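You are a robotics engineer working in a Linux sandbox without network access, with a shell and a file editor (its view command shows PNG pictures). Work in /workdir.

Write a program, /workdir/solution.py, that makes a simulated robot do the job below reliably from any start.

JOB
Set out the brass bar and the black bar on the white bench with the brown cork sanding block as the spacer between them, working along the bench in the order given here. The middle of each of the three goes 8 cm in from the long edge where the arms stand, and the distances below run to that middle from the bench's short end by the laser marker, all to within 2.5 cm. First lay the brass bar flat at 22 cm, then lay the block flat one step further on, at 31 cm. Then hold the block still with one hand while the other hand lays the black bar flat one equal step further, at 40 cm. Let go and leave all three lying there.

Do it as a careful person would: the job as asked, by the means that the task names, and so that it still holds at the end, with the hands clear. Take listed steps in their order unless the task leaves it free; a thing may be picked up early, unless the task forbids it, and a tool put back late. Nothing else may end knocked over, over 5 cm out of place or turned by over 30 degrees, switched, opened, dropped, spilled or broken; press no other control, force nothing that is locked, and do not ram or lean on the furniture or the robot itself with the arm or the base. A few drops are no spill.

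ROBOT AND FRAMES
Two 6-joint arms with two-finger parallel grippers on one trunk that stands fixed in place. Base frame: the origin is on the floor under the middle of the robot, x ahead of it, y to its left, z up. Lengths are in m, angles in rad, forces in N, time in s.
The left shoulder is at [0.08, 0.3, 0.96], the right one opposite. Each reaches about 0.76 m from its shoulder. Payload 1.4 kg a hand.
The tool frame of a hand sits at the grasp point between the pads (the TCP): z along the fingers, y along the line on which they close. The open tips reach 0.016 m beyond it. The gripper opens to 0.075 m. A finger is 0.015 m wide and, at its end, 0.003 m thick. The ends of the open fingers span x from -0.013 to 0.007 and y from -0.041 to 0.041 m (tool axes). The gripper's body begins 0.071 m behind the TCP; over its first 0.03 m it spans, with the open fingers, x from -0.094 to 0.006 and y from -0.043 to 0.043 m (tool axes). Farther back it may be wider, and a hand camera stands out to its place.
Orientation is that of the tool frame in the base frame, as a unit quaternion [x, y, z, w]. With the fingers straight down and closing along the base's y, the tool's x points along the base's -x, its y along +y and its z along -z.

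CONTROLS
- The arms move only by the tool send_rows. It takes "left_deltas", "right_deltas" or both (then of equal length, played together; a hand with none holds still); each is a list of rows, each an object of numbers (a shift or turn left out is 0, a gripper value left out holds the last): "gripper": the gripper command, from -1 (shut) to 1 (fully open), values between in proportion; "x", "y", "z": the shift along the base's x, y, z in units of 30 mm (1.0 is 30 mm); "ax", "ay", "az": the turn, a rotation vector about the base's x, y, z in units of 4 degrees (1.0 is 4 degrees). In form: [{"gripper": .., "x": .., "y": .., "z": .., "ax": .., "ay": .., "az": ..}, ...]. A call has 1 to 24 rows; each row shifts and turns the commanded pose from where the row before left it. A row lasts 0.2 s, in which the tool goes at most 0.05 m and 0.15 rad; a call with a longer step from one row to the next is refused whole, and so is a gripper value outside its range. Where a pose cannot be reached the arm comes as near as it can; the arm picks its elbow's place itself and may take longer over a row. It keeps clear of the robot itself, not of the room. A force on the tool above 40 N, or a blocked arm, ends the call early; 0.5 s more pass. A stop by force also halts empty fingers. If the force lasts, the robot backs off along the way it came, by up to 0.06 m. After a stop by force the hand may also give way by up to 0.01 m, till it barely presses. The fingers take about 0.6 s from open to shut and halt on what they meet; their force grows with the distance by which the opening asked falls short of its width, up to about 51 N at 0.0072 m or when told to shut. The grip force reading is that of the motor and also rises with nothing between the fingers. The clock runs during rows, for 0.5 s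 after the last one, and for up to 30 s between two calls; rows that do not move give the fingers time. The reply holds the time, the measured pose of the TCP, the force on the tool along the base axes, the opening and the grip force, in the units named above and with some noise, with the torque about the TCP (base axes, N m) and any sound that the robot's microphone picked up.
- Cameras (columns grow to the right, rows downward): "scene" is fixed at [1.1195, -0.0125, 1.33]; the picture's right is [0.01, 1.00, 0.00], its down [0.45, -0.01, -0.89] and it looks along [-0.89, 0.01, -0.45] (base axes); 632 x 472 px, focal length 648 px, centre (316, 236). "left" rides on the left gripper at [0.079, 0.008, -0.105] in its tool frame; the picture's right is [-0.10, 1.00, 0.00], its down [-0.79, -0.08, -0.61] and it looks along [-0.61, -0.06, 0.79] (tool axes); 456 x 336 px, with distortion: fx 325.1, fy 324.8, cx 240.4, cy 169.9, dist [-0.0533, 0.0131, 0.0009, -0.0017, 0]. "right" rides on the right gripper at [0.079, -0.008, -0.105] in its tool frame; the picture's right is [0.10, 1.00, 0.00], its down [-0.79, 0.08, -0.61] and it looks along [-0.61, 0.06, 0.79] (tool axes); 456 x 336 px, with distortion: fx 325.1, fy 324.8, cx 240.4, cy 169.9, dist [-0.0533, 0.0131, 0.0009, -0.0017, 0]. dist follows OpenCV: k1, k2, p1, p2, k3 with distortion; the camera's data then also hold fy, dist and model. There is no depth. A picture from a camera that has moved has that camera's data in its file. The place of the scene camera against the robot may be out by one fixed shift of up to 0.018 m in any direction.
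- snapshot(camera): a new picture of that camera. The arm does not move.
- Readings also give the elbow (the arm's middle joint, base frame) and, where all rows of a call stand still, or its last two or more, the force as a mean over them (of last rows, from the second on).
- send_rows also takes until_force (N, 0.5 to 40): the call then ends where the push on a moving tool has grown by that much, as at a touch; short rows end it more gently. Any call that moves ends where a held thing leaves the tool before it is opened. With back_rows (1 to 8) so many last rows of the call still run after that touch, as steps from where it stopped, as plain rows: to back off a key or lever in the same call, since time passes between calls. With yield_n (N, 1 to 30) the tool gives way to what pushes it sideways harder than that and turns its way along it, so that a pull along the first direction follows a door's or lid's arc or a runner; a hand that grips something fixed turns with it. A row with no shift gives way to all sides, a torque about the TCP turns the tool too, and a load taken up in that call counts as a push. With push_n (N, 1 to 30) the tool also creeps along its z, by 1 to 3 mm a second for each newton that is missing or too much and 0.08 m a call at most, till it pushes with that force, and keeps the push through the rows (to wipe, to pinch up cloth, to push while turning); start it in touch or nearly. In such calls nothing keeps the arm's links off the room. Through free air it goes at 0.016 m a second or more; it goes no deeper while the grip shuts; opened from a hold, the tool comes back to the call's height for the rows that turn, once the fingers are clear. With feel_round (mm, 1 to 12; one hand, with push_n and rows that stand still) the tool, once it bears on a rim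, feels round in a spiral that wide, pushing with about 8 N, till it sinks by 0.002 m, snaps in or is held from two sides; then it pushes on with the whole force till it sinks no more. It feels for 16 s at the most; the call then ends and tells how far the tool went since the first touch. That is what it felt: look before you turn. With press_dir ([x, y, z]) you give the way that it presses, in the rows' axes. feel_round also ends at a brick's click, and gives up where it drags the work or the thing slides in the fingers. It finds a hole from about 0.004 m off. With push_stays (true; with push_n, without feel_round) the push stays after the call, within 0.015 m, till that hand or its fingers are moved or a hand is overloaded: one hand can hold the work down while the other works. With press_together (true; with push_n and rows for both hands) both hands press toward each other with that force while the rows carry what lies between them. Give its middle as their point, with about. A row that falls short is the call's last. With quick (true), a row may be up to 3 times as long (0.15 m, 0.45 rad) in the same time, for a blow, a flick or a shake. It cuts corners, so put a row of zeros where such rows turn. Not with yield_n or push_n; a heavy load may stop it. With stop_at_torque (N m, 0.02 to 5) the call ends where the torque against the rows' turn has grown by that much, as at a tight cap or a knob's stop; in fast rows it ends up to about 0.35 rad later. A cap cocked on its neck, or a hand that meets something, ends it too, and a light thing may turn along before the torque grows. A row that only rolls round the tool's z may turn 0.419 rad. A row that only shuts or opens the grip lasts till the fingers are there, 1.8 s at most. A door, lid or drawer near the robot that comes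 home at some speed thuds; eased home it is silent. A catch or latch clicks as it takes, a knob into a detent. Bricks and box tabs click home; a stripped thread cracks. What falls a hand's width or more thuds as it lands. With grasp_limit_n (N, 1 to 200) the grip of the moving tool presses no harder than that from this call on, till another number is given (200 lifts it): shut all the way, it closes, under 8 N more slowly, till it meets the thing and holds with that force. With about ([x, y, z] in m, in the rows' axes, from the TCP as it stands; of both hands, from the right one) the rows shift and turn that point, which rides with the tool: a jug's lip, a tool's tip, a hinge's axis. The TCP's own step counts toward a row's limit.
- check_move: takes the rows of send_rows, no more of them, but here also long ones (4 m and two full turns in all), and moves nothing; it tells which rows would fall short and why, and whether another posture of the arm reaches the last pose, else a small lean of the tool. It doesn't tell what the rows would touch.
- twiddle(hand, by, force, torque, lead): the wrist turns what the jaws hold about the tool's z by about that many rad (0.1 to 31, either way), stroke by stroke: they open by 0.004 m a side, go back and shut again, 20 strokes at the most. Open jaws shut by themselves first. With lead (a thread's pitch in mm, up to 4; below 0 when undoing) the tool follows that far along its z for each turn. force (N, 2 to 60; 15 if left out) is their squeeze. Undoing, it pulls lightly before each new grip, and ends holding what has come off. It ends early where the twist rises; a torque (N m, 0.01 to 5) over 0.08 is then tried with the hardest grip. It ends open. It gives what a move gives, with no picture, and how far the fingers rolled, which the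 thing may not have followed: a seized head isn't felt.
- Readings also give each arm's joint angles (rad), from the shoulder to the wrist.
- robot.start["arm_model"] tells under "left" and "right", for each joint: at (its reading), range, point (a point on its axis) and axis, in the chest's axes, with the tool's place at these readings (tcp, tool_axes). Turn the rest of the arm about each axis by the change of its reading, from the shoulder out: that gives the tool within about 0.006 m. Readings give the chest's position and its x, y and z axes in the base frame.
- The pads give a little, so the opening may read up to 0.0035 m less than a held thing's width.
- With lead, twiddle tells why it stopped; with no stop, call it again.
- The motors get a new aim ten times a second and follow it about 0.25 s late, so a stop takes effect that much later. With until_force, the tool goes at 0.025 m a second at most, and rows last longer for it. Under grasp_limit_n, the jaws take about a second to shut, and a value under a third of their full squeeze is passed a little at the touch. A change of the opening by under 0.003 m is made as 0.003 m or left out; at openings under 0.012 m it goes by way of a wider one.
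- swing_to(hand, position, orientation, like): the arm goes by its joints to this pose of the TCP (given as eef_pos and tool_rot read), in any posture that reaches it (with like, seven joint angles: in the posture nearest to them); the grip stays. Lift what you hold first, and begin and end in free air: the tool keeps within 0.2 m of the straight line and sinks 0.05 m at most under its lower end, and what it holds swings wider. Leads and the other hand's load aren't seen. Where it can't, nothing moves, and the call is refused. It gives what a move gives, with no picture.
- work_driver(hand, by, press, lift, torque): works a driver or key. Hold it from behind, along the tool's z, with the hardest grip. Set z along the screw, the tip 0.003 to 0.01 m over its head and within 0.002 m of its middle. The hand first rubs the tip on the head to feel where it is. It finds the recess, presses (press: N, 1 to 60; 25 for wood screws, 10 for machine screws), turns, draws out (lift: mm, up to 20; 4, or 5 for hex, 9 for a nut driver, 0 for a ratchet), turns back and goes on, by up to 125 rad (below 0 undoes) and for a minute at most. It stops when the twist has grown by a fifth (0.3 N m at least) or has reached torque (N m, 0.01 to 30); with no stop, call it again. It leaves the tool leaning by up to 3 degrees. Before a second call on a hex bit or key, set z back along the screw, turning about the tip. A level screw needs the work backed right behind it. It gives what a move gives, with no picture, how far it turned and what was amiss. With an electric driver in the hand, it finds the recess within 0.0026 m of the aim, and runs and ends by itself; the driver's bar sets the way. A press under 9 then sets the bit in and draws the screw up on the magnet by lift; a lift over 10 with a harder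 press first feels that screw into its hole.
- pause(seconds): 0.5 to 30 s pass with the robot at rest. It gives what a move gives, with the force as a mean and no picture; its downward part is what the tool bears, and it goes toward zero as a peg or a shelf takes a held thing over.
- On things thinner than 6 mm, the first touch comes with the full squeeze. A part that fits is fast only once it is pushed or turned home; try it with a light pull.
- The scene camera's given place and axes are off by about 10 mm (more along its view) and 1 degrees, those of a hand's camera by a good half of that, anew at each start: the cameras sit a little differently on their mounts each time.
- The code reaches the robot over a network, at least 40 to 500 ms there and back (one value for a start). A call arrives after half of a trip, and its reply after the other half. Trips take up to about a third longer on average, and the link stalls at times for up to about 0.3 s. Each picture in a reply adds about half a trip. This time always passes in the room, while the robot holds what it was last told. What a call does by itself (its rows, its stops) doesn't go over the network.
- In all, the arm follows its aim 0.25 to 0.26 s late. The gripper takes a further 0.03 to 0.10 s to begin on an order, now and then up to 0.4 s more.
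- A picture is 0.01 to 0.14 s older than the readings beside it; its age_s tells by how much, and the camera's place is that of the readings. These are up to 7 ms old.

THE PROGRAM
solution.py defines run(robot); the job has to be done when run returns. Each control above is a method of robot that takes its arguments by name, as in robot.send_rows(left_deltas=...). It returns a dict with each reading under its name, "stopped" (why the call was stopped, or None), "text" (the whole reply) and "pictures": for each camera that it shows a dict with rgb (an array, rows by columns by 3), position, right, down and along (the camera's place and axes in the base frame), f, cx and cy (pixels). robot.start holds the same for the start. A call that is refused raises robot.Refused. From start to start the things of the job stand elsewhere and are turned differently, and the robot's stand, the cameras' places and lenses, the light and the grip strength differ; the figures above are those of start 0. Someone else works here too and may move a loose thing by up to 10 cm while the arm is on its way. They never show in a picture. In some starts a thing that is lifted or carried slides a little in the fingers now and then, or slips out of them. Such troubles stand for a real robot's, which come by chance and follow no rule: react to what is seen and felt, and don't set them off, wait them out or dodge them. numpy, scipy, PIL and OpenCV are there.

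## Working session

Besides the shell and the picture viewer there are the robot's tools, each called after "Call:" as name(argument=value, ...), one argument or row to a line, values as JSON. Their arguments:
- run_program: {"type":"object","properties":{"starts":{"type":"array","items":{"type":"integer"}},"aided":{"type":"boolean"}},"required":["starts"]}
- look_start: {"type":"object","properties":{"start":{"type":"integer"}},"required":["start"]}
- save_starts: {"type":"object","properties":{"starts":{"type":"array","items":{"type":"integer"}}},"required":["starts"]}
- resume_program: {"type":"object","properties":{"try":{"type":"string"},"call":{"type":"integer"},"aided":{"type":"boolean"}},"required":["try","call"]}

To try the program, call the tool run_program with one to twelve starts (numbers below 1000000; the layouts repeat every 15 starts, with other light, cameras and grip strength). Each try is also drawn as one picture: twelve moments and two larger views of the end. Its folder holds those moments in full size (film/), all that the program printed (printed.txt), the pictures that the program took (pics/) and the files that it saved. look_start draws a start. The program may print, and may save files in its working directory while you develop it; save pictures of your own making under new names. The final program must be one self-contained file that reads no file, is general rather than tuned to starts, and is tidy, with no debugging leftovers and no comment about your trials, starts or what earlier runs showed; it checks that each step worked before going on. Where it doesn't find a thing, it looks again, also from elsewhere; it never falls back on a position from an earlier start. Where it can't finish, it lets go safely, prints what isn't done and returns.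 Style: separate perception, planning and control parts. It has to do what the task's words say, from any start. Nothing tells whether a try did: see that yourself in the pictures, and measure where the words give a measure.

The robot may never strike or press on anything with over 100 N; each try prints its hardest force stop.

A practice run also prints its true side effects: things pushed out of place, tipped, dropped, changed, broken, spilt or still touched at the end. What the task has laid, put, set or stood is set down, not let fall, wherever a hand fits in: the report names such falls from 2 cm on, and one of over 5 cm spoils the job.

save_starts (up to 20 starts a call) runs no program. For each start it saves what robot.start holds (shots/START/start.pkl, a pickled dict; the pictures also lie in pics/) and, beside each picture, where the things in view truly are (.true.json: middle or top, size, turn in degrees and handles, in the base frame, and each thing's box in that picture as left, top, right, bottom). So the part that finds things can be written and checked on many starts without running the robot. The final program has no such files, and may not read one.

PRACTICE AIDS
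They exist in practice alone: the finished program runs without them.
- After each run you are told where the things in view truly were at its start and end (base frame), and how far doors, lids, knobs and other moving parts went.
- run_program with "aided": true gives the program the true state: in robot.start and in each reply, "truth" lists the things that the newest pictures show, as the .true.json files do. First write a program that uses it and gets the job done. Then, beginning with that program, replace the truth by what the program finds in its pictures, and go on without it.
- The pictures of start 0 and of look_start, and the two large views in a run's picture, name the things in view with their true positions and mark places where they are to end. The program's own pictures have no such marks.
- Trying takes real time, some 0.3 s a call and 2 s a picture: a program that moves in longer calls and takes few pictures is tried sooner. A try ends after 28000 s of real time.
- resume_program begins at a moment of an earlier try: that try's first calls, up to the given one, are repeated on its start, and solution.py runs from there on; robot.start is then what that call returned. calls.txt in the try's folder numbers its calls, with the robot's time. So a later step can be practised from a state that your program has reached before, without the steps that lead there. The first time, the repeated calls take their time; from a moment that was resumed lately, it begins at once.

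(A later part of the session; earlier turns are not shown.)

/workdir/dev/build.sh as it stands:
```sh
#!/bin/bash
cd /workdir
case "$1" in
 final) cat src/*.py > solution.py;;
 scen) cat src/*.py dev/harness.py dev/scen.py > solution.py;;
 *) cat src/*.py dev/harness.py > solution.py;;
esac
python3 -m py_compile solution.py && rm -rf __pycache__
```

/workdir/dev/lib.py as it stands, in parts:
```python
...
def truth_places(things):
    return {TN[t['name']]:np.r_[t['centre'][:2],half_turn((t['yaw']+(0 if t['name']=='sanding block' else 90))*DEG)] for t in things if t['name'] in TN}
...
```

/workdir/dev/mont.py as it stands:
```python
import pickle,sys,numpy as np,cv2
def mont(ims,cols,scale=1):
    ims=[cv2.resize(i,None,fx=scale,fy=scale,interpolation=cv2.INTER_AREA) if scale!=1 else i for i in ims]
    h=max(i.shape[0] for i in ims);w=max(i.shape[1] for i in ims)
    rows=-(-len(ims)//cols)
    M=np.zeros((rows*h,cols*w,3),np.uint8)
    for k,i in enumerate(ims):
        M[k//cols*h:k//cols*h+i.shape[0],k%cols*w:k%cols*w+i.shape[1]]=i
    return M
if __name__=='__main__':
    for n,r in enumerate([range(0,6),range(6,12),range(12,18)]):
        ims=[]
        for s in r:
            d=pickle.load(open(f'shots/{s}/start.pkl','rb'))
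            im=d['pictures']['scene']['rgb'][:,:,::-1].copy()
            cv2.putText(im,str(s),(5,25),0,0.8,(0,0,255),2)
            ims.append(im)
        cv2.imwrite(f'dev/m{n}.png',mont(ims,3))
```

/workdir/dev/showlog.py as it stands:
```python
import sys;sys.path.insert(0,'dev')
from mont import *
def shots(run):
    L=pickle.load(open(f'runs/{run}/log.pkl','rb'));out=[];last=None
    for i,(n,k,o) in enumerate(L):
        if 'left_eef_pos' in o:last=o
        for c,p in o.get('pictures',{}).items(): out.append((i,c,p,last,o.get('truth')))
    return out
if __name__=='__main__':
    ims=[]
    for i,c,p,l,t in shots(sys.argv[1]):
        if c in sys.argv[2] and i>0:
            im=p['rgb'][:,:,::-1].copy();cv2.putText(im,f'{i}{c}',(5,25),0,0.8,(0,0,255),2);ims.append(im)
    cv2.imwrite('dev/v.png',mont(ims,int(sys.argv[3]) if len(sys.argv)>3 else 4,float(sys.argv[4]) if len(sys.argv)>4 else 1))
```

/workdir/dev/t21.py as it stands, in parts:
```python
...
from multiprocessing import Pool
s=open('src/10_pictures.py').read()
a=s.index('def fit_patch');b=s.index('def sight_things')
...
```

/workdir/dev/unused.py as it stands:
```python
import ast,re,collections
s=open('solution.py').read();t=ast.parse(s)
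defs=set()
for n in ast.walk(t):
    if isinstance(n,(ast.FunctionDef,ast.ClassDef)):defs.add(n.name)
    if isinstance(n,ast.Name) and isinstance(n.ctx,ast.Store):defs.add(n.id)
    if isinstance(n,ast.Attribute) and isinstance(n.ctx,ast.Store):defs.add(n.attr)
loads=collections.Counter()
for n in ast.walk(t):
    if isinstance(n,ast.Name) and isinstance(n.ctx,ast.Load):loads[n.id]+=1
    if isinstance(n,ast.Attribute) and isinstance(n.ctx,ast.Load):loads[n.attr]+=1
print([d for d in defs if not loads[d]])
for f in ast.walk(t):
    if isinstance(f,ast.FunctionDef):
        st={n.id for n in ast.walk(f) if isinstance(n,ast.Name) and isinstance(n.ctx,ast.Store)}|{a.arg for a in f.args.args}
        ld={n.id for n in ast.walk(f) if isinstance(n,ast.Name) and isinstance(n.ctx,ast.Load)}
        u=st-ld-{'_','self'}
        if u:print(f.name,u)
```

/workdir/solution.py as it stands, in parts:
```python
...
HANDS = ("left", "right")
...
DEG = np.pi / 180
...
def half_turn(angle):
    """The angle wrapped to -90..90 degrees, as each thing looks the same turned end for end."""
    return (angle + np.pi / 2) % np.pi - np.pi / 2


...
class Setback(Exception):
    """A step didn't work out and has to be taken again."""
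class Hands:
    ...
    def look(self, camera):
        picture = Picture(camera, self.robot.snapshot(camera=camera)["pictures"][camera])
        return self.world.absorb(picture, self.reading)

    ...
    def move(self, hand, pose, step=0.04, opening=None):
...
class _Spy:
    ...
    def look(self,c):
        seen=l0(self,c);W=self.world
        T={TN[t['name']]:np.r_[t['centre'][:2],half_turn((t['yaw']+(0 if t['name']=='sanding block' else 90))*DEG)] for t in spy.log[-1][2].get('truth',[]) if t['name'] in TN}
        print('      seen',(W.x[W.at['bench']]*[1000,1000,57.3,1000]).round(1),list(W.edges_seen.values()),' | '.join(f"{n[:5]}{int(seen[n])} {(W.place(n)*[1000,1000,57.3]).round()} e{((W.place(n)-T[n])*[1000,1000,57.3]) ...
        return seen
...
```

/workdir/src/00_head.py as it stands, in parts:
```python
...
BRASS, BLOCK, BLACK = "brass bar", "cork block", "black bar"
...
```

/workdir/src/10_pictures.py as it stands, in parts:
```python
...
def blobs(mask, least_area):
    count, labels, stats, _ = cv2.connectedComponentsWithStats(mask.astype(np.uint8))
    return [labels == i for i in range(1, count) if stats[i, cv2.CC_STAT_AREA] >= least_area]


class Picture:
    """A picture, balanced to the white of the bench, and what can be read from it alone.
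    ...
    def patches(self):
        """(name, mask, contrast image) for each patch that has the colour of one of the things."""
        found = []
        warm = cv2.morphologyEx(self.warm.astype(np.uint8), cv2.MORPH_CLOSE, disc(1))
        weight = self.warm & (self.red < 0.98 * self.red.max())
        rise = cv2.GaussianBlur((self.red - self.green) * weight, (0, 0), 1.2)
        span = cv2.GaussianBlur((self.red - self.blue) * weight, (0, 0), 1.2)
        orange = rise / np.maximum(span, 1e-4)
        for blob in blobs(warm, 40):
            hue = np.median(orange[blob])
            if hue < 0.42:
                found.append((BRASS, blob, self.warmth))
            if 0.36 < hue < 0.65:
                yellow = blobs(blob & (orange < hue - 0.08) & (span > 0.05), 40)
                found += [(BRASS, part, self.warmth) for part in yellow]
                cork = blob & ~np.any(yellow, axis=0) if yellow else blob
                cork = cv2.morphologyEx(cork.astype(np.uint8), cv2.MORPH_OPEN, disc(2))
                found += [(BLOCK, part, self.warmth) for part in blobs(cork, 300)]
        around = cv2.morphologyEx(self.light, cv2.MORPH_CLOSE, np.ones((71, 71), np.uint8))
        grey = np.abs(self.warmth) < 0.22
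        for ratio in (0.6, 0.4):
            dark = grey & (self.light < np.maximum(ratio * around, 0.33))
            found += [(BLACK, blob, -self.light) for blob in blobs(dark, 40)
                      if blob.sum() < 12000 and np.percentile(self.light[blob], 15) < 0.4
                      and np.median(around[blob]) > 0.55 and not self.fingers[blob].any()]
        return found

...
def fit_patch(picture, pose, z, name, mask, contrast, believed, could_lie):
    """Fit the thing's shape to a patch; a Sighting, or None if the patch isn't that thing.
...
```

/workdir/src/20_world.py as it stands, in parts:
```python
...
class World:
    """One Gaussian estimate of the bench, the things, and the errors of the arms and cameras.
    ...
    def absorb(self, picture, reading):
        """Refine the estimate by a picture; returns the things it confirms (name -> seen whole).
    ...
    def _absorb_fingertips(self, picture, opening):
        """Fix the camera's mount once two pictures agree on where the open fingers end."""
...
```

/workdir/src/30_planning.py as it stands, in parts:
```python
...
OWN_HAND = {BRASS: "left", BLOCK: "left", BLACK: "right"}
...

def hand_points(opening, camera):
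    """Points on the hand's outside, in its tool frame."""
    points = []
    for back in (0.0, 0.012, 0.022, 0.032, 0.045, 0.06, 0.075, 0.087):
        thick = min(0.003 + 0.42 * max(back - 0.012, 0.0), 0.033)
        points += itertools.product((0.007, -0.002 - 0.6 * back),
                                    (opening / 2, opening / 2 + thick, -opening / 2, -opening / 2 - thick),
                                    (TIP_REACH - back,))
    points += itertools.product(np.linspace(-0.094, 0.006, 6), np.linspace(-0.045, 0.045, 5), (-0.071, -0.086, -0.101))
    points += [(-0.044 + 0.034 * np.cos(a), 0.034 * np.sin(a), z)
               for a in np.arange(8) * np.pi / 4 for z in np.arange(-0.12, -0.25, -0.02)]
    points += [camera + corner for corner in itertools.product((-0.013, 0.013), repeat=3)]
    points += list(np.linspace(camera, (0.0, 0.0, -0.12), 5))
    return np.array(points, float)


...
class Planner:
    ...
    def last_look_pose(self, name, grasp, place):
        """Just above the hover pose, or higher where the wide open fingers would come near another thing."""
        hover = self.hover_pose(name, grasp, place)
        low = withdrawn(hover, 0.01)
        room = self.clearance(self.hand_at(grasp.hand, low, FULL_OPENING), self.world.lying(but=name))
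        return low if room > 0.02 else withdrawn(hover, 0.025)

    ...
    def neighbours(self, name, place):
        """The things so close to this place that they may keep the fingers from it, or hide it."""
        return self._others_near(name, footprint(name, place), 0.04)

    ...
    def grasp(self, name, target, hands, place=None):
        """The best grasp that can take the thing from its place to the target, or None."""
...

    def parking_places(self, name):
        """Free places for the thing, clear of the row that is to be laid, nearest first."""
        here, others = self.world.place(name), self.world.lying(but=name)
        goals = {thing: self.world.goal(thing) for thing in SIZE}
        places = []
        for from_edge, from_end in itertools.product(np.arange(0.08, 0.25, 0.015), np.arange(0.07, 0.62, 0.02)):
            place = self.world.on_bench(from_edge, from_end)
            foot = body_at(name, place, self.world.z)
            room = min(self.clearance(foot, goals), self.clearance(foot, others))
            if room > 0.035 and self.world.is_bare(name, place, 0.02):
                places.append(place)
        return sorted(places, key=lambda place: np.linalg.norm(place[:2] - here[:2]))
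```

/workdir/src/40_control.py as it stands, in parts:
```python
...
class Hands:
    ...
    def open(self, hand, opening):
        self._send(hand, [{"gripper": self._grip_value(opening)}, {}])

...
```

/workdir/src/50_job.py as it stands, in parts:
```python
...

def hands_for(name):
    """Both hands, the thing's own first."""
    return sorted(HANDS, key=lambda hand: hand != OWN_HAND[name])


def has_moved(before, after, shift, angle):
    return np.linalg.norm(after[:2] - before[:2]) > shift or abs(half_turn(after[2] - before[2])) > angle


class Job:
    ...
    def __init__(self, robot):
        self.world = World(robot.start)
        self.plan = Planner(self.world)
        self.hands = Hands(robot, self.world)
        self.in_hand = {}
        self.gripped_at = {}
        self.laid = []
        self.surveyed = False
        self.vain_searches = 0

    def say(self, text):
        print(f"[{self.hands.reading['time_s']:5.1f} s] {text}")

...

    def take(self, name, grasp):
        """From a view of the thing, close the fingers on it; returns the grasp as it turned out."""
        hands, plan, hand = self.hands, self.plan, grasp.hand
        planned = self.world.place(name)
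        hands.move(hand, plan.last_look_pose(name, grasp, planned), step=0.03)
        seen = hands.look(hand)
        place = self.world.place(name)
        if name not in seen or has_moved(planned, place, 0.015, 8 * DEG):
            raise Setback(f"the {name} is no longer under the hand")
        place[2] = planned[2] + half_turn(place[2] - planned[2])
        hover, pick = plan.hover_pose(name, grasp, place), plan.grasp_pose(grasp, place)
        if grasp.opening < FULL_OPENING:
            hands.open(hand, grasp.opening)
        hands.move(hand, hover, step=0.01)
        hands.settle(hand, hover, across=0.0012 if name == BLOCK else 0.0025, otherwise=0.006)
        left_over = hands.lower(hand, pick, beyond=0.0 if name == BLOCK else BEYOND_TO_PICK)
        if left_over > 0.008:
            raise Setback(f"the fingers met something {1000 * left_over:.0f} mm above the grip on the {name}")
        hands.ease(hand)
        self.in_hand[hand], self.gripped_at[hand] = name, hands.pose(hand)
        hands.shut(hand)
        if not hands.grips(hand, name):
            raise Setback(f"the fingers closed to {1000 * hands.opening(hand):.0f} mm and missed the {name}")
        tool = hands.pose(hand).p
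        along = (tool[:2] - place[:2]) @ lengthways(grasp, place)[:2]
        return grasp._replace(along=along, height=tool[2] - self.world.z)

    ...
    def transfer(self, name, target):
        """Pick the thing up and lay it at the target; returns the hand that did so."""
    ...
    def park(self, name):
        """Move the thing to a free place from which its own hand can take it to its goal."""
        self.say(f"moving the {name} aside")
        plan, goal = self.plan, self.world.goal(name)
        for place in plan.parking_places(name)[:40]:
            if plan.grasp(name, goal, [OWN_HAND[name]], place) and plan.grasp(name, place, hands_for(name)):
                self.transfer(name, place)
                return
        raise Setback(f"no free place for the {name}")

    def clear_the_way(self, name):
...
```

View /workdir/dev/v.png

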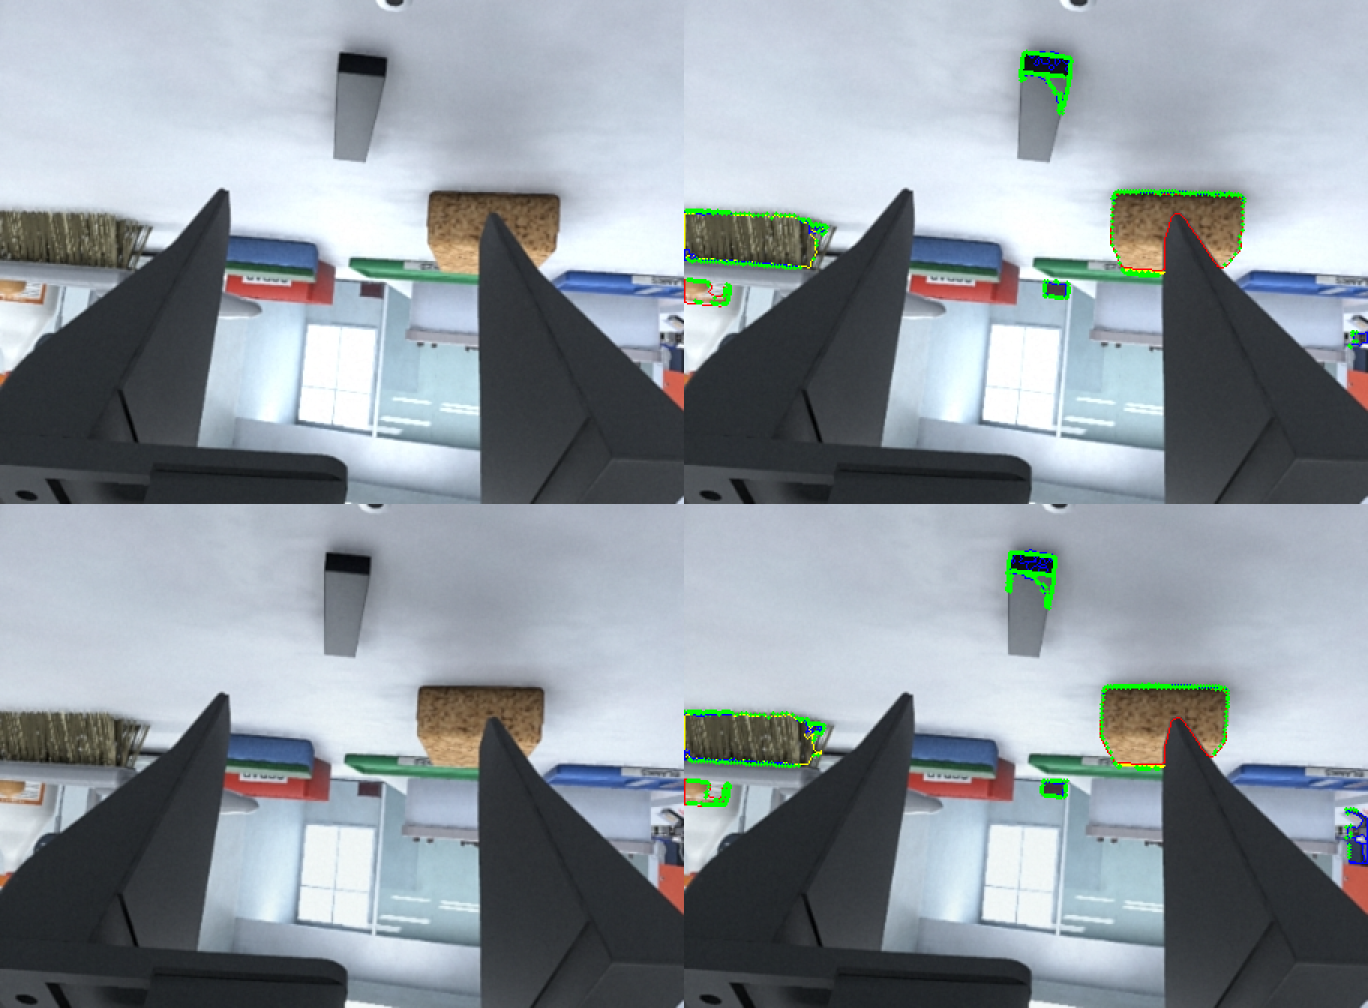

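```bash
cd /workdir; cat dev/lib.py dev/t8.py; nproc; ls runs/*/log.pkl | wc -l; ls runs/*/log.pkl | cut -d/ -f2 | tr '\n' ' '
```

```text
import sys,glob,pickle,json,time
sys.path.insert(0,'/workdir/dev')
from showlog import shots
from mont import mont
src=''.join(open(f).read() for f in sorted(glob.glob('/workdir/src/*.py')))
exec(compile(src,'src','exec'))
np.set_printoptions(precision=3,suppress=True,linewidth=170)
TN={'brass bar':BRASS,'sanding block':BLOCK,'black aluminium bar':BLACK}
def truth_places(things):
    return {TN[t['name']]:np.r_[t['centre'][:2],half_turn((t['yaw']+(0 if t['name']=='sanding block' else 90))*DEG)] for t in things if t['name'] in TN}
def redistort(P,ideal):
    return P.pixels(Pose(np.zeros(3),np.eye(3)),np.column_stack([ideal/P.f,np.ones(len(ideal))]))
exec(open('dev/lib.py').read())
for run in sys.argv[1:]:
    L=pickle.load(open(f'runs/{run}/log.pkl','rb'));W=World(L[0][2])
    sh=shots(run)
    for i,c,p,l,t in sh:
        P=Picture(c,p);t0=time.time()
        if i==0 and c!='scene':W._absorb_fingertips(P,l[c+'_gripper_width']);continue
        seen=W.absorb(P,l);T=truth_places(t)
        print(i,c,f'{time.time()-t0:.2f}',W.x[W.at['bench']]*[1,1,57.3,1],list(W.edges_seen.values()),' | '.join(f"{n[:5]} {((W.place(n)-T[n])*[1000,1000,57.3]).round() if n in T else 'NT'} {int(seen[n])}" for n in seen),list(W.hints));W.hints={}
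2
67
004_start5 005_start1 005_start10 005_start13 005_start6 006_start1 007_start1 007_start5 008_start0 008_start12 008_start13 008_start14 008_start5 008_start6 013_start0 013_start11 013_start12 013_start14 013_start5 013_start6 014_start1 014_start10 014_start13 014_start2 014_start3 014_start4 014_start7 014_start8 014_start9 015_start100 015_start101 015_start102 015_start103 015_start104 015_start105 015_start106 015_start107 015_start108 015_start109 015_start22 015_start28 017_start214 017_start215 018_start300 018_start301 018_start302 018_start303 018_start304 018_start305 018_start306 018_start307 018_start308 018_start309 018_start311 018_start312 019_start315 019_start316 019_start317 019_start318 019_start319 019_start320 019_start321 019_start322 019_start323 019_start324 019_start326 019_start329 
```

```bash
cd /workdir; export OMP_NUM_THREADS=1 OPENBLAS_NUM_THREADS=1
cat > dev/t20.py <<'EOF'
# black bar: sightings per threshold, with the replayed estimate
exec(open('dev/lib.py').read())
def black_patches(P,ratio):
    around = cv2.morphologyEx(P.light, cv2.MORPH_CLOSE, np.ones((71, 71), np.uint8))
    grey = np.abs(P.warmth) < 0.22
    dark = grey & (P.light < np.maximum(ratio * around, 0.33))
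    return [(BLACK, blob, -P.light) for blob in blobs(dark, 40)
                      if blob.sum() < 12000 and np.percentile(P.light[blob], 5) < 0.4
                      and np.median(around[blob]) > 0.55 and not P.fingers[blob].any()]
s0=sight_things
rec=[]
def sight_things(picture,pose,z,believed,could):
    row={}
    for ratio in (0.8,0.72,0.6,0.4):
        ss=[s for s in (fit_patch(picture,pose,z,*p,believed.get(BLACK),could) for p in black_patches(picture,ratio)) if s]
        row[ratio]=ss
    rec.append(row)
    return s0(picture,pose,z,believed,could)
for run in sys.argv[1:]:
    L=pickle.load(open(f'runs/{run}/log.pkl','rb'));W=World(L[0][2])
    for i,c,p,l,t in shots(run):
        P=Picture(c,p)
        if i==0 and c!='scene':W._absorb_fingertips(P,l[c+'_gripper_width']);continue
        seen=W.absorb(P,l);T=truth_places(t);row=rec[-1]
        def d(s):return ('W' if s.whole else 'p')+('%.2f'%s.misfit)+(str(((s.place-T[BLACK])*[1000,1000,57.3]).round().astype(int).tolist()).replace(' ','') if BLACK in T else 'NT')
        if any(row.values()) or BLACK in T:
            print(run,i,c,'T' if BLACK in T else '-',seen.get(BLACK),'|',' | '.join(','.join(d(s) for s in row[r]) or '-' for r in row),flush=True)
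EOF
(python3 dev/t20.py 019_start319 019_start315 019_start316 019_start317 019_start318 019_start320 015_start100 015_start101 015_start102 015_start103 015_start104 > dev/b1.txt 2>&1 &
python3 dev/t20.py 019_start321 019_start322 019_start323 019_start324 019_start326 019_start329 015_start105 015_start106 015_start107 015_start108 015_start109 > dev/b2.txt 2>&1; wait); wc -l dev/b1.txt dev/b2.txt; head -90 dev/b1.txt
```

```text
  446 dev/b1.txt
  415 dev/b2.txt
  861 total
019_start319 0 scene T True | W0.18[-16,9,0] | W0.18[-16,9,0] | W0.15[-16,9,0] | W0.18[-16,9,0]
019_start319 5 left T None | - | - | - | -
019_start319 7 left T None | - | - | - | -
019_start319 9 left T None | - | - | - | -
019_start319 11 left T None | - | - | - | -
019_start319 13 left T None | - | - | - | -
019_start319 16 right T None | - | - | - | -
019_start319 18 right T None | - | - | - | -
019_start319 20 scene T True | W0.17[2,0,0] | W0.16[2,0,0] | W0.14[2,0,0] | W0.17[2,0,0]
019_start319 22 left T None | - | - | - | -
019_start319 23 scene T True | W0.19[1,1,0] | W0.16[1,1,0] | W0.15[1,1,0] | W0.18[1,1,0]
019_start319 25 left T None | - | - | - | -
019_start319 28 scene T True | W0.19[1,2,0] | W0.18[1,2,0] | W0.16[1,2,0] | W0.18[1,2,0]
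019_start319 30 left T None | - | - | - | -
019_start319 31 scene T True | W0.20[1,3,0] | W0.18[1,3,0] | W0.16[1,3,0] | W0.18[1,3,0]
019_start319 33 left T None | - | - | - | -
019_start319 53 left T None | - | - | - | -
019_start319 55 scene T True | W0.19[2,3,0] | W0.19[2,3,0] | W0.17[2,3,0] | W0.19[2,3,0]
019_start319 57 right T True | W1.06[11,3,0] | W0.70[12,2,0] | W0.25[5,0,0] | W0.18[4,0,0]
019_start319 58 scene T True | - | W0.47[2,3,1] | W0.14[2,3,0] | W0.14[2,3,0]
019_start319 60 right T True | - | - | W0.21[5,1,0] | p0.10[5,1,0]
019_start319 82 left T None | - | - | - | -
019_start319 83 scene T True | W0.17[1,2,0] | W0.16[1,2,0] | W0.17[1,2,0] | W0.18[1,2,0]
019_start319 85 left T None | - | - | - | -
019_start319 101 scene T None | - | - | - | -
019_start319 103 right T None | - | - | - | -
019_start319 105 scene T None | - | - | - | -
019_start319 107 right T True | - | - | - | W0.13[0,2,0]
019_start319 109 right T True | - | p1.09[-2,6,0] | W0.41[0,5,0] | W0.13[1,4,0]
019_start319 110 scene T None | - | - | - | -
019_start319 112 scene T None | - | - | - | -
019_start319 114 right T False | p0.19[-2,5,0] | p0.13[-1,4,0] | p0.19[-1,4,0] | -
019_start319 116 right T True | - | - | p0.60[-1,4,0] | W0.14[1,3,0]
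019_start319 119 left T False | p0.06[7,3,0] | p0.07[7,2,0] | p0.06[7,3,0] | -
019_start319 120 scene T None | - | - | - | -
019_start319 122 left T None | - | - | - | -
019_start319 140 scene T True | W0.18[0,5,0] | W0.18[0,5,0] | W0.20[0,5,0] | W0.20[0,5,0]
019_start319 142 left T None | - | - | - | -
019_start319 145 right T True | - | W0.17[-2,6,1] | W0.12[-2,6,1] | W0.13[-2,6,1]
019_start319 146 scene T True | - | W0.33[0,5,0] | W0.17[0,5,0] | W0.18[0,5,0]
019_start319 148 right T None | W0.51[-7,7,0] | W0.38[-5,6,1] | - | -
019_start319 151 scene T True | W0.19[0,5,0] | W0.18[0,5,0] | W0.19[0,5,0] | W0.20[0,5,0]
019_start319 153 right T True | W0.90[-4,7,0] | W0.45[-3,6,0] | W0.12[-1,5,1] | -
019_start319 154 scene T True | W0.54[0,6,-2] | W0.16[-1,5,0] | W0.19[-1,5,0] | W0.19[-1,5,0]
019_start319 156 right T None | W0.62[-5,5,-1] | W0.61[-4,5,0] | - | -
019_start319 160 scene T True | W0.19[-1,5,0] | W0.18[-1,5,0] | W0.20[0,5,0] | W0.20[0,5,1]
019_start319 162 right T True | - | W0.16[-2,6,1] | W0.12[-2,6,1] | W0.13[-2,6,1]
019_start319 163 scene T True | - | W0.42[0,6,0] | W0.17[0,5,0] | W0.17[0,5,0]
019_start319 165 right T None | W0.96[-5,7,0] | W0.42[-5,6,0] | - | -
019_start319 168 scene T True | W0.18[0,5,0] | W0.17[0,5,0] | W0.19[0,5,0] | W0.20[0,5,0]
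019_start319 170 right T True | - | W0.19[-2,6,1] | W0.12[-1,6,1] | W0.13[-1,6,1]
019_start319 171 scene T True | - | W0.42[0,6,0] | W0.17[0,5,0] | W0.17[0,5,0]
019_start319 173 right T None | W0.78[-6,7,0] | W0.68[-6,7,1] | - | -
019_start319 176 scene T True | W0.18[0,5,0] | W0.18[0,5,0] | W0.19[0,5,0] | W0.19[0,5,0]
019_start319 178 right T True | W1.05[-4,7,0] | W0.43[-4,7,1] | W0.14[-1,6,1] | -
019_start319 179 scene T True | W0.91[-1,7,-2] | W0.16[-1,5,0] | W0.18[-1,5,0] | W0.18[-1,5,0]
019_start319 181 right T None | W0.75[-4,5,-1] | W0.55[-4,5,0] | - | -
019_start319 184 scene T True | W0.18[-1,5,1] | W0.18[-1,5,0] | W0.19[-1,5,0] | W0.20[-1,5,0]
019_start319 186 right T True | - | W0.14[-2,6,1] | W0.11[-2,6,1] | W0.12[-2,6,1]
019_start319 187 scene T True | - | W0.30[0,6,0] | W0.16[-1,5,0] | W0.17[-1,5,0]
019_start319 189 right T None | - | W0.35[-4,6,1] | - | -
019_start319 192 scene T True | W0.18[-1,5,0] | W0.17[-1,5,1] | W0.20[-1,5,0] | W0.20[-1,5,0]
019_start319 194 right T True | - | W0.16[-1,6,1] | W0.12[-1,6,1] | W0.13[-1,6,1]
019_start319 195 scene T True | - | W0.41[0,6,0] | W0.17[-1,5,0] | W0.17[-1,5,0]
019_start319 197 right T None | W0.90[-6,7,0] | W0.55[-5,7,1] | - | -
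019_start319 200 scene T True | W0.18[-1,5,0] | W0.17[-1,5,0] | W0.20[-1,5,0] | W0.20[-1,5,0]
019_start319 202 right T True | - | W0.41[-3,6,1] | W0.10[0,6,1] | -
019_start319 203 scene T True | - | W0.15[-1,5,0] | W0.18[-1,5,0] | W0.18[-1,5,0]
019_start319 205 right T None | W0.72[-3,5,0] | W0.50[-2,5,0] | - | -
019_start319 209 scene T True | W0.18[-1,5,0] | W0.17[-1,5,0] | W0.19[-1,5,0] | W0.20[-1,5,0]
019_start319 211 right T True | - | W0.16[-1,6,1] | W0.10[-1,6,1] | W0.10[-1,6,1]
019_start319 212 scene T True | - | W0.41[0,6,0] | W0.16[-1,5,0] | W0.17[-1,5,0]
019_start319 214 right T None | W0.70[-6,7,0] | W0.47[-5,7,1] | - | -
019_start319 217 scene T True | W0.18[-1,5,0] | W0.17[-1,5,0] | W0.19[-1,5,1] | W0.19[-1,5,0]
019_start319 219 right T True | - | W0.18[-1,6,1] | W0.12[-1,6,1] | W0.13[-1,6,1]
019_start319 220 scene T True | - | W0.30[0,6,0] | W0.18[-1,5,0] | W0.17[-1,5,0]
019_start319 222 right T None | W0.83[-5,8,0] | W0.39[-3,7,1] | - | -
019_start319 225 scene T True | W0.18[-1,5,1] | W0.17[-1,5,1] | W0.20[-1,5,1] | W0.19[-1,5,1]
019_start319 227 right T True | W1.12[-5,7,0] | W0.47[-3,7,0] | W0.11[-1,6,1] | -
019_start319 228 scene T True | W0.66[-1,7,-2] | W0.17[-1,6,0] | W0.19[-1,5,1] | W0.18[-1,5,0]
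019_start319 230 right T None | W0.56[-3,5,0] | W0.53[-2,4,0] | - | -
019_start319 233 scene T True | W0.18[-1,5,1] | W0.17[-1,5,1] | W0.20[-1,5,1] | W0.20[-1,5,0]
019_start319 235 right T True | - | W0.14[-1,6,1] | W0.09[-1,6,1] | W0.11[-1,6,1]
019_start319 236 scene T True | - | W0.27[0,6,1] | W0.16[-1,5,0] | W0.17[-1,6,0]
019_start319 238 right T None | W1.06[-5,7,0] | W0.46[-5,7,1] | - | -
019_start319 241 scene T True | W0.18[-1,6,0] | W0.17[-1,5,0] | W0.19[-1,5,0] | W0.19[-1,6,0]
019_start319 243 right T True | - | W0.13[-1,7,1] | W0.11[-1,7,1] | W0.11[-1,7,1]
019_start319 244 scene T True | - | W0.42[0,6,0] | W0.16[-1,6,0] | W0.17[-1,6,0]
019_start319 246 right T None | W0.68[-6,8,0] | W0.43[-4,7,1] | - | -
019_start315 0 scene T True | W0.18[-27,12,0] | W0.19[-27,12,0] | W0.14[-27,12,0] | W0.22[-27,12,-1]
```

```bash
cd /workdir; cat dev/b1.txt dev/b2.txt | awk -F'|' '{a=$4; b=$5; gsub(/ /,"",a); gsub(/ /,"",b); c=$3; gsub(/ /,"",c); if (a !~ /W/ && b !~ /W/ && c != "-" && (a=="-" && b=="-" || c ~ /W/)) print}' | grep -v 019_start319; echo; echo "--- 0.72 with large error"; cat dev/b1.txt dev/b2.txt | python3 -c "
import sys,re
for l in sys.stdin:
    f=l.split('|')
    for m in re.finditer(r'([Wp])([\d.]+)(\[(-?\d+),(-?\d+),(-?\d+)\]|NT)',f[2]):
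        if m.group(3)=='NT' or max(abs(int(m.group(4))),abs(int(m.group(5))))>15:
            if ' 0 scene' not in l: print(l,end='')
"
```

```text
019_start320 180 left T None | - | p0.21[42,-22,0] | - | -
015_start105 76 left T None | p0.70[8,6,-13] | p0.35[8,1,-5] | - | -

--- 0.72 with large error
019_start315 148 right T True | W1.11[19,4,-1] | W0.86[20,4,-1] | W0.39[12,2,-2] | W0.33[12,2,-2]
019_start316 143 right T True | W1.08[16,4,0] | W0.70[17,4,0] | W0.26[10,2,0] | W0.24[9,2,0]
019_start320 180 left T None | - | p0.21[42,-22,0] | - | -
015_start101 13 left T None | - | p0.48[38,-15,1] | p0.50[40,-15,1] | -
015_start102 119 left T None | - | p0.59[43,-14,0] | p0.25[24,-14,0] | -
015_start103 14 right T True | W0.45[-16,-6,0] | W0.31[-16,-6,-1] | W0.30[-16,-6,-1] | W0.30[-16,-6,-1]
015_start103 145 right T True | W1.24[16,6,2] | W0.85[16,6,1] | W0.12[8,4,1] | p0.25[7,4,1]
015_start104 76 right T True | - | W1.13[50,5,2] | W0.67[46,6,1] | W0.61[46,6,1]
019_start321 14 right T True | W0.64[4,17,4] | W0.13[4,16,3] | W0.13[4,16,3] | W0.13[4,16,3]
019_start324 47 right T True | - | W0.34[27,4,-1] | W0.24[28,4,-1] | W0.24[28,4,-1]
019_start324 138 right T True | - | W0.63[16,4,-1] | W0.17[16,4,0] | p0.09[16,5,0]
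019_start324 186 right T True | W1.35[20,7,0] | W0.93[20,6,0] | W0.19[13,4,0] | W0.19[13,4,0]
019_start324 189 right T True | - | W0.86[16,4,-1] | W0.15[16,4,-1] | W0.15[16,4,-1]
019_start326 13 left T None | W0.20[28,-7,0] | p0.18[28,-7,0] | p0.17[28,-7,0] | p0.16[28,-7,0]
019_start329 128 left T False | p0.22[18,-2,-2] | p0.14[18,-3,-1] | p0.11[18,-3,0] | -
019_start329 156 right T True | W1.22[35,7,1] | W0.62[35,8,1] | W0.62[34,8,1] | W0.55[34,8,1]
015_start107 74 right T True | - | W0.36[18,4,0] | W0.26[18,4,1] | W0.27[18,4,1]
```

```bash
cd /workdir; export OMP_NUM_THREADS=1 OPENBLAS_NUM_THREADS=1; grep -c NT dev/b1.txt dev/b2.txt; grep NT dev/b1.txt dev/b2.txt | head; grep -E "^(2[0-9]|3[0-3]) " -A1 runs/019_start319/trace.txt | grep -A1 -E "look/look" | cut -c1-220; grep -h "no longer under" runs/01[5689]*/printed.txt | sed 's/.*\] //' | sort | uniq -c; grep -l "no longer under" runs/01[5689]*/printed.txt
```

```text
dev/b1.txt:0
dev/b2.txt:0
20 run/work/check_row/look/look {'camera': 'scene'}
      seen [346.8 391.    0.4 873.1] [7, 3] cork 1 [574. 170.   0.] e[1. 3. 0.] | brass1 [536. 269.   0.] e[0. 2. 0.] | black1 [524. -62.   0.] e[1. 1. 0.] hints []
--
22 find/look_at/look_from/look/look {'camera': 'left'}
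      seen [347.6 391.8   0.3 872.9] [7, 4] cork 1 [575. 170.   0.] e[2. 3. 0.] | brass1 [537. 270.   0.] e[1. 3. 0.] hints []
23 lay/transfer/pick_up/look/look {'camera': 'scene'}
      seen [347.5 391.5   0.3 873.1] [8, 5] cork 1 [575. 170.   0.] e[2. 3. 0.] | brass1 [537. 270.   0.] e[1. 3. 0.] | black1 [524. -62.   0.] e[1. 1. 0.] hints []
--
25 transfer/pick_up/take/look/look {'camera': 'left'}
      seen [347.6 391.7   0.3 872.8] [8, 6] brass1 [624. 272.  -9.] e[4. 2. 0.] hints []
--
28 run/work/check_row/look/look {'camera': 'scene'}
      seen [347.8 391.8   0.3 872.8] [9, 7] cork 1 [575. 170.   0.] e[2. 3. 0.] | brass0 [622. 273.  -9.] e[2. 3. 0.] | black1 [524. -61.   0.] e[1. 2. 0.] hints []
--
30 find/look_at/look_from/look/look {'camera': 'left'}
      seen [347.7 392.    0.3 872.5] [9, 8] cork 0 [575. 171.   0.] e[2. 4. 0.] | brass1 [622. 273.  -9.] e[2. 3. 0.] hints []
31 lay/transfer/pick_up/look/look {'camera': 'scene'}
      seen [347.8 391.9   0.3 872.6] [10, 9] cork 1 [575. 171.   0.] e[2. 4. 0.] | brass0 [621. 273.  -9.] e[1. 3. 0.] | black1 [524. -61.   0.] e[1. 2. 0.] hints []
--
33 transfer/pick_up/take/look/look {'camera': 'left'}
      seen [348.1 392.2   0.3 872.5] [10, 9] cork 0 [575. 171.   0.] e[2. 4. 0.] | brass1 [622. 273.  -9.] e[2. 3. 0.] hints []
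     13 the black bar is no longer under the hand
     13 the brass bar is no longer under the hand
      4 the cork block is no longer under the hand
runs/015_start102/printed.txt
runs/015_start103/printed.txt
runs/015_start105/printed.txt
runs/015_start106/printed.txt
runs/015_start22/printed.txt
runs/016_start210/printed.txt
runs/016_start215/printed.txt
runs/016_start217/printed.txt
runs/016_start219/printed.txt
runs/016_start220/printed.txt
runs/018_start305/printed.txt
runs/018_start307/printed.txt
runs/018_start308/printed.txt
runs/019_start317/printed.txt
runs/019_start319/printed.txt
runs/019_start320/printed.txt
runs/019_start322/printed.txt
```

```bash
cd /workdir; export OMP_NUM_THREADS=1 OPENBLAS_NUM_THREADS=1; mkdir -p dev/src_v4; cp src/*.py dev/src_v4/
python3 - <<'EOF'
import re
def sub(path,a,b):
    s=open(path).read(); assert s.count(a)==1,(path,a,s.count(a)); open(path,'w').write(s.replace(a,b))
sub('src/10_pictures.py','''        for ratio in (0.6, 0.4):
''','''        for ratio in (0.72, 0.6, 0.4):  # the glossy top looks grey from a low angle
''')
sub('src/10_pictures.py','np.percentile(self.light[blob], 15) < 0.4','np.percentile(self.light[blob], 8) < 0.4')
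sub('src/50_job.py','''    def take(self, name, grasp):
        """From a view of the thing, close the fingers on it; returns the grasp as it turned out."""
        hands, plan, hand = self.hands, self.plan, grasp.hand
        planned = self.world.place(name)
        hands.move(hand, plan.last_look_pose(name, grasp, planned), step=0.03)
        seen = hands.look(hand)
        place = self.world.place(name)
        if name not in seen or has_moved(planned, place, 0.015, 8 * DEG):
            raise Setback(f"the {name} is no longer under the hand")
        place[2] = planned[2] + half_turn(place[2] - planned[2])
        hover,''','''    def last_look(self, name, grasp):
        """The thing's place, checked from just above it.

        If it doesn't show from there although it has since been found again in the same place, the view is at fault.
        """
        planned = self.world.place(name)
        self.hands.move(grasp.hand, self.plan.last_look_pose(name, grasp, planned), step=0.03)
        unseen_before = self.unseen_at.pop(name, None)
        if name not in self.hands.look(grasp.hand):
            if unseen_before is None or has_moved(unseen_before, planned, 0.01, 8 * DEG):
                self.unseen_at[name] = planned
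                raise Setback(f"the {name} doesn't show under the hand")
        place = self.world.place(name)
        if has_moved(planned, place, 0.015, 8 * DEG):
            raise Setback(f"the {name} has been moved from under the hand")
        return np.r_[place[:2], planned[2] + half_turn(place[2] - planned[2])]

    def take(self, name, grasp):
        """From a view of the thing, close the fingers on it; returns the grasp as it turned out."""
        hands, plan, hand = self.hands, self.plan, grasp.hand
        place = self.last_look(name, grasp)
        hover,''')
sub('src/50_job.py','''        self.gripped_at = {}
''','''        self.gripped_at = {}
        self.unseen_at = {}
''')
sub('src/50_job.py','''        """Move the thing to a free place from which its own hand can take it to its goal."""
        self.say(f"moving the {name} aside")
        plan, goal = self.plan, self.world.goal(name)
        for place in plan.parking_places(name)[:40]:
            if plan.grasp(name, goal, [OWN_HAND[name]], place) and plan.grasp(name, place, hands_for(name)):
                self.transfer(name, place)
                return
        raise Setback(f"no free place for the {name}")
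''','''        """Move the thing aside or, if it can't be taken as it lies, a neighbour that hems it in."""
        for thing in [name] + self.plan.neighbours(name, self.world.place(name)):
            place = self.plan.parking_place(thing)
            if place is not None:
                self.say(f"moving the {thing} aside")
                self.transfer(thing, place)
                if thing != name:
                    raise Setback(f"the {name} had to be freed first")
                return
        raise Setback(f"no way to move the {name} aside")
''')
sub('src/50_job.py','''def hands_for(name):
    """Both hands, the thing's own first."""
    return sorted(HANDS, key=lambda hand: hand != OWN_HAND[name])


''','')
sub('src/30_planning.py','''def hand_points(opening, camera):''','''def hands_for(name):
    """Both hands, the thing's own first."""
    return sorted(HANDS, key=lambda hand: hand != OWN_HAND[name])


def hand_points(opening, camera):''')
sub('src/30_planning.py','''    def parking_places(self, name):
        """Free places for the thing, clear of the row that is to be laid, nearest first."""
''','''    def parking_place(self, name):
        """The nearest free place, clear of the row, from which the thing's own hand can take it to its goal."""
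''')
sub('src/30_planning.py','''        return sorted(places, key=lambda place: np.linalg.norm(place[:2] - here[:2]))
''','''        for place in sorted(places, key=lambda place: np.linalg.norm(place[:2] - here[:2]))[:40]:
            if self.grasp(name, goals[name], [OWN_HAND[name]], place) and self.grasp(name, place, hands_for(name)):
                return place
        return None
''')
EOF
dev/build.sh final; awk 'length>120' solution.py; python3 dev/unused.py; sed -i "s/^SCEN=.*/SCEN=['brass_by_block','black_by_block','block_on_goal','black_by_block','block_by_brass','black_by_block','brass_at_end']/" dev/scen.py; dev/build.sh scen
```

```text
['_', '__init__', '__doc__', 'run']
```

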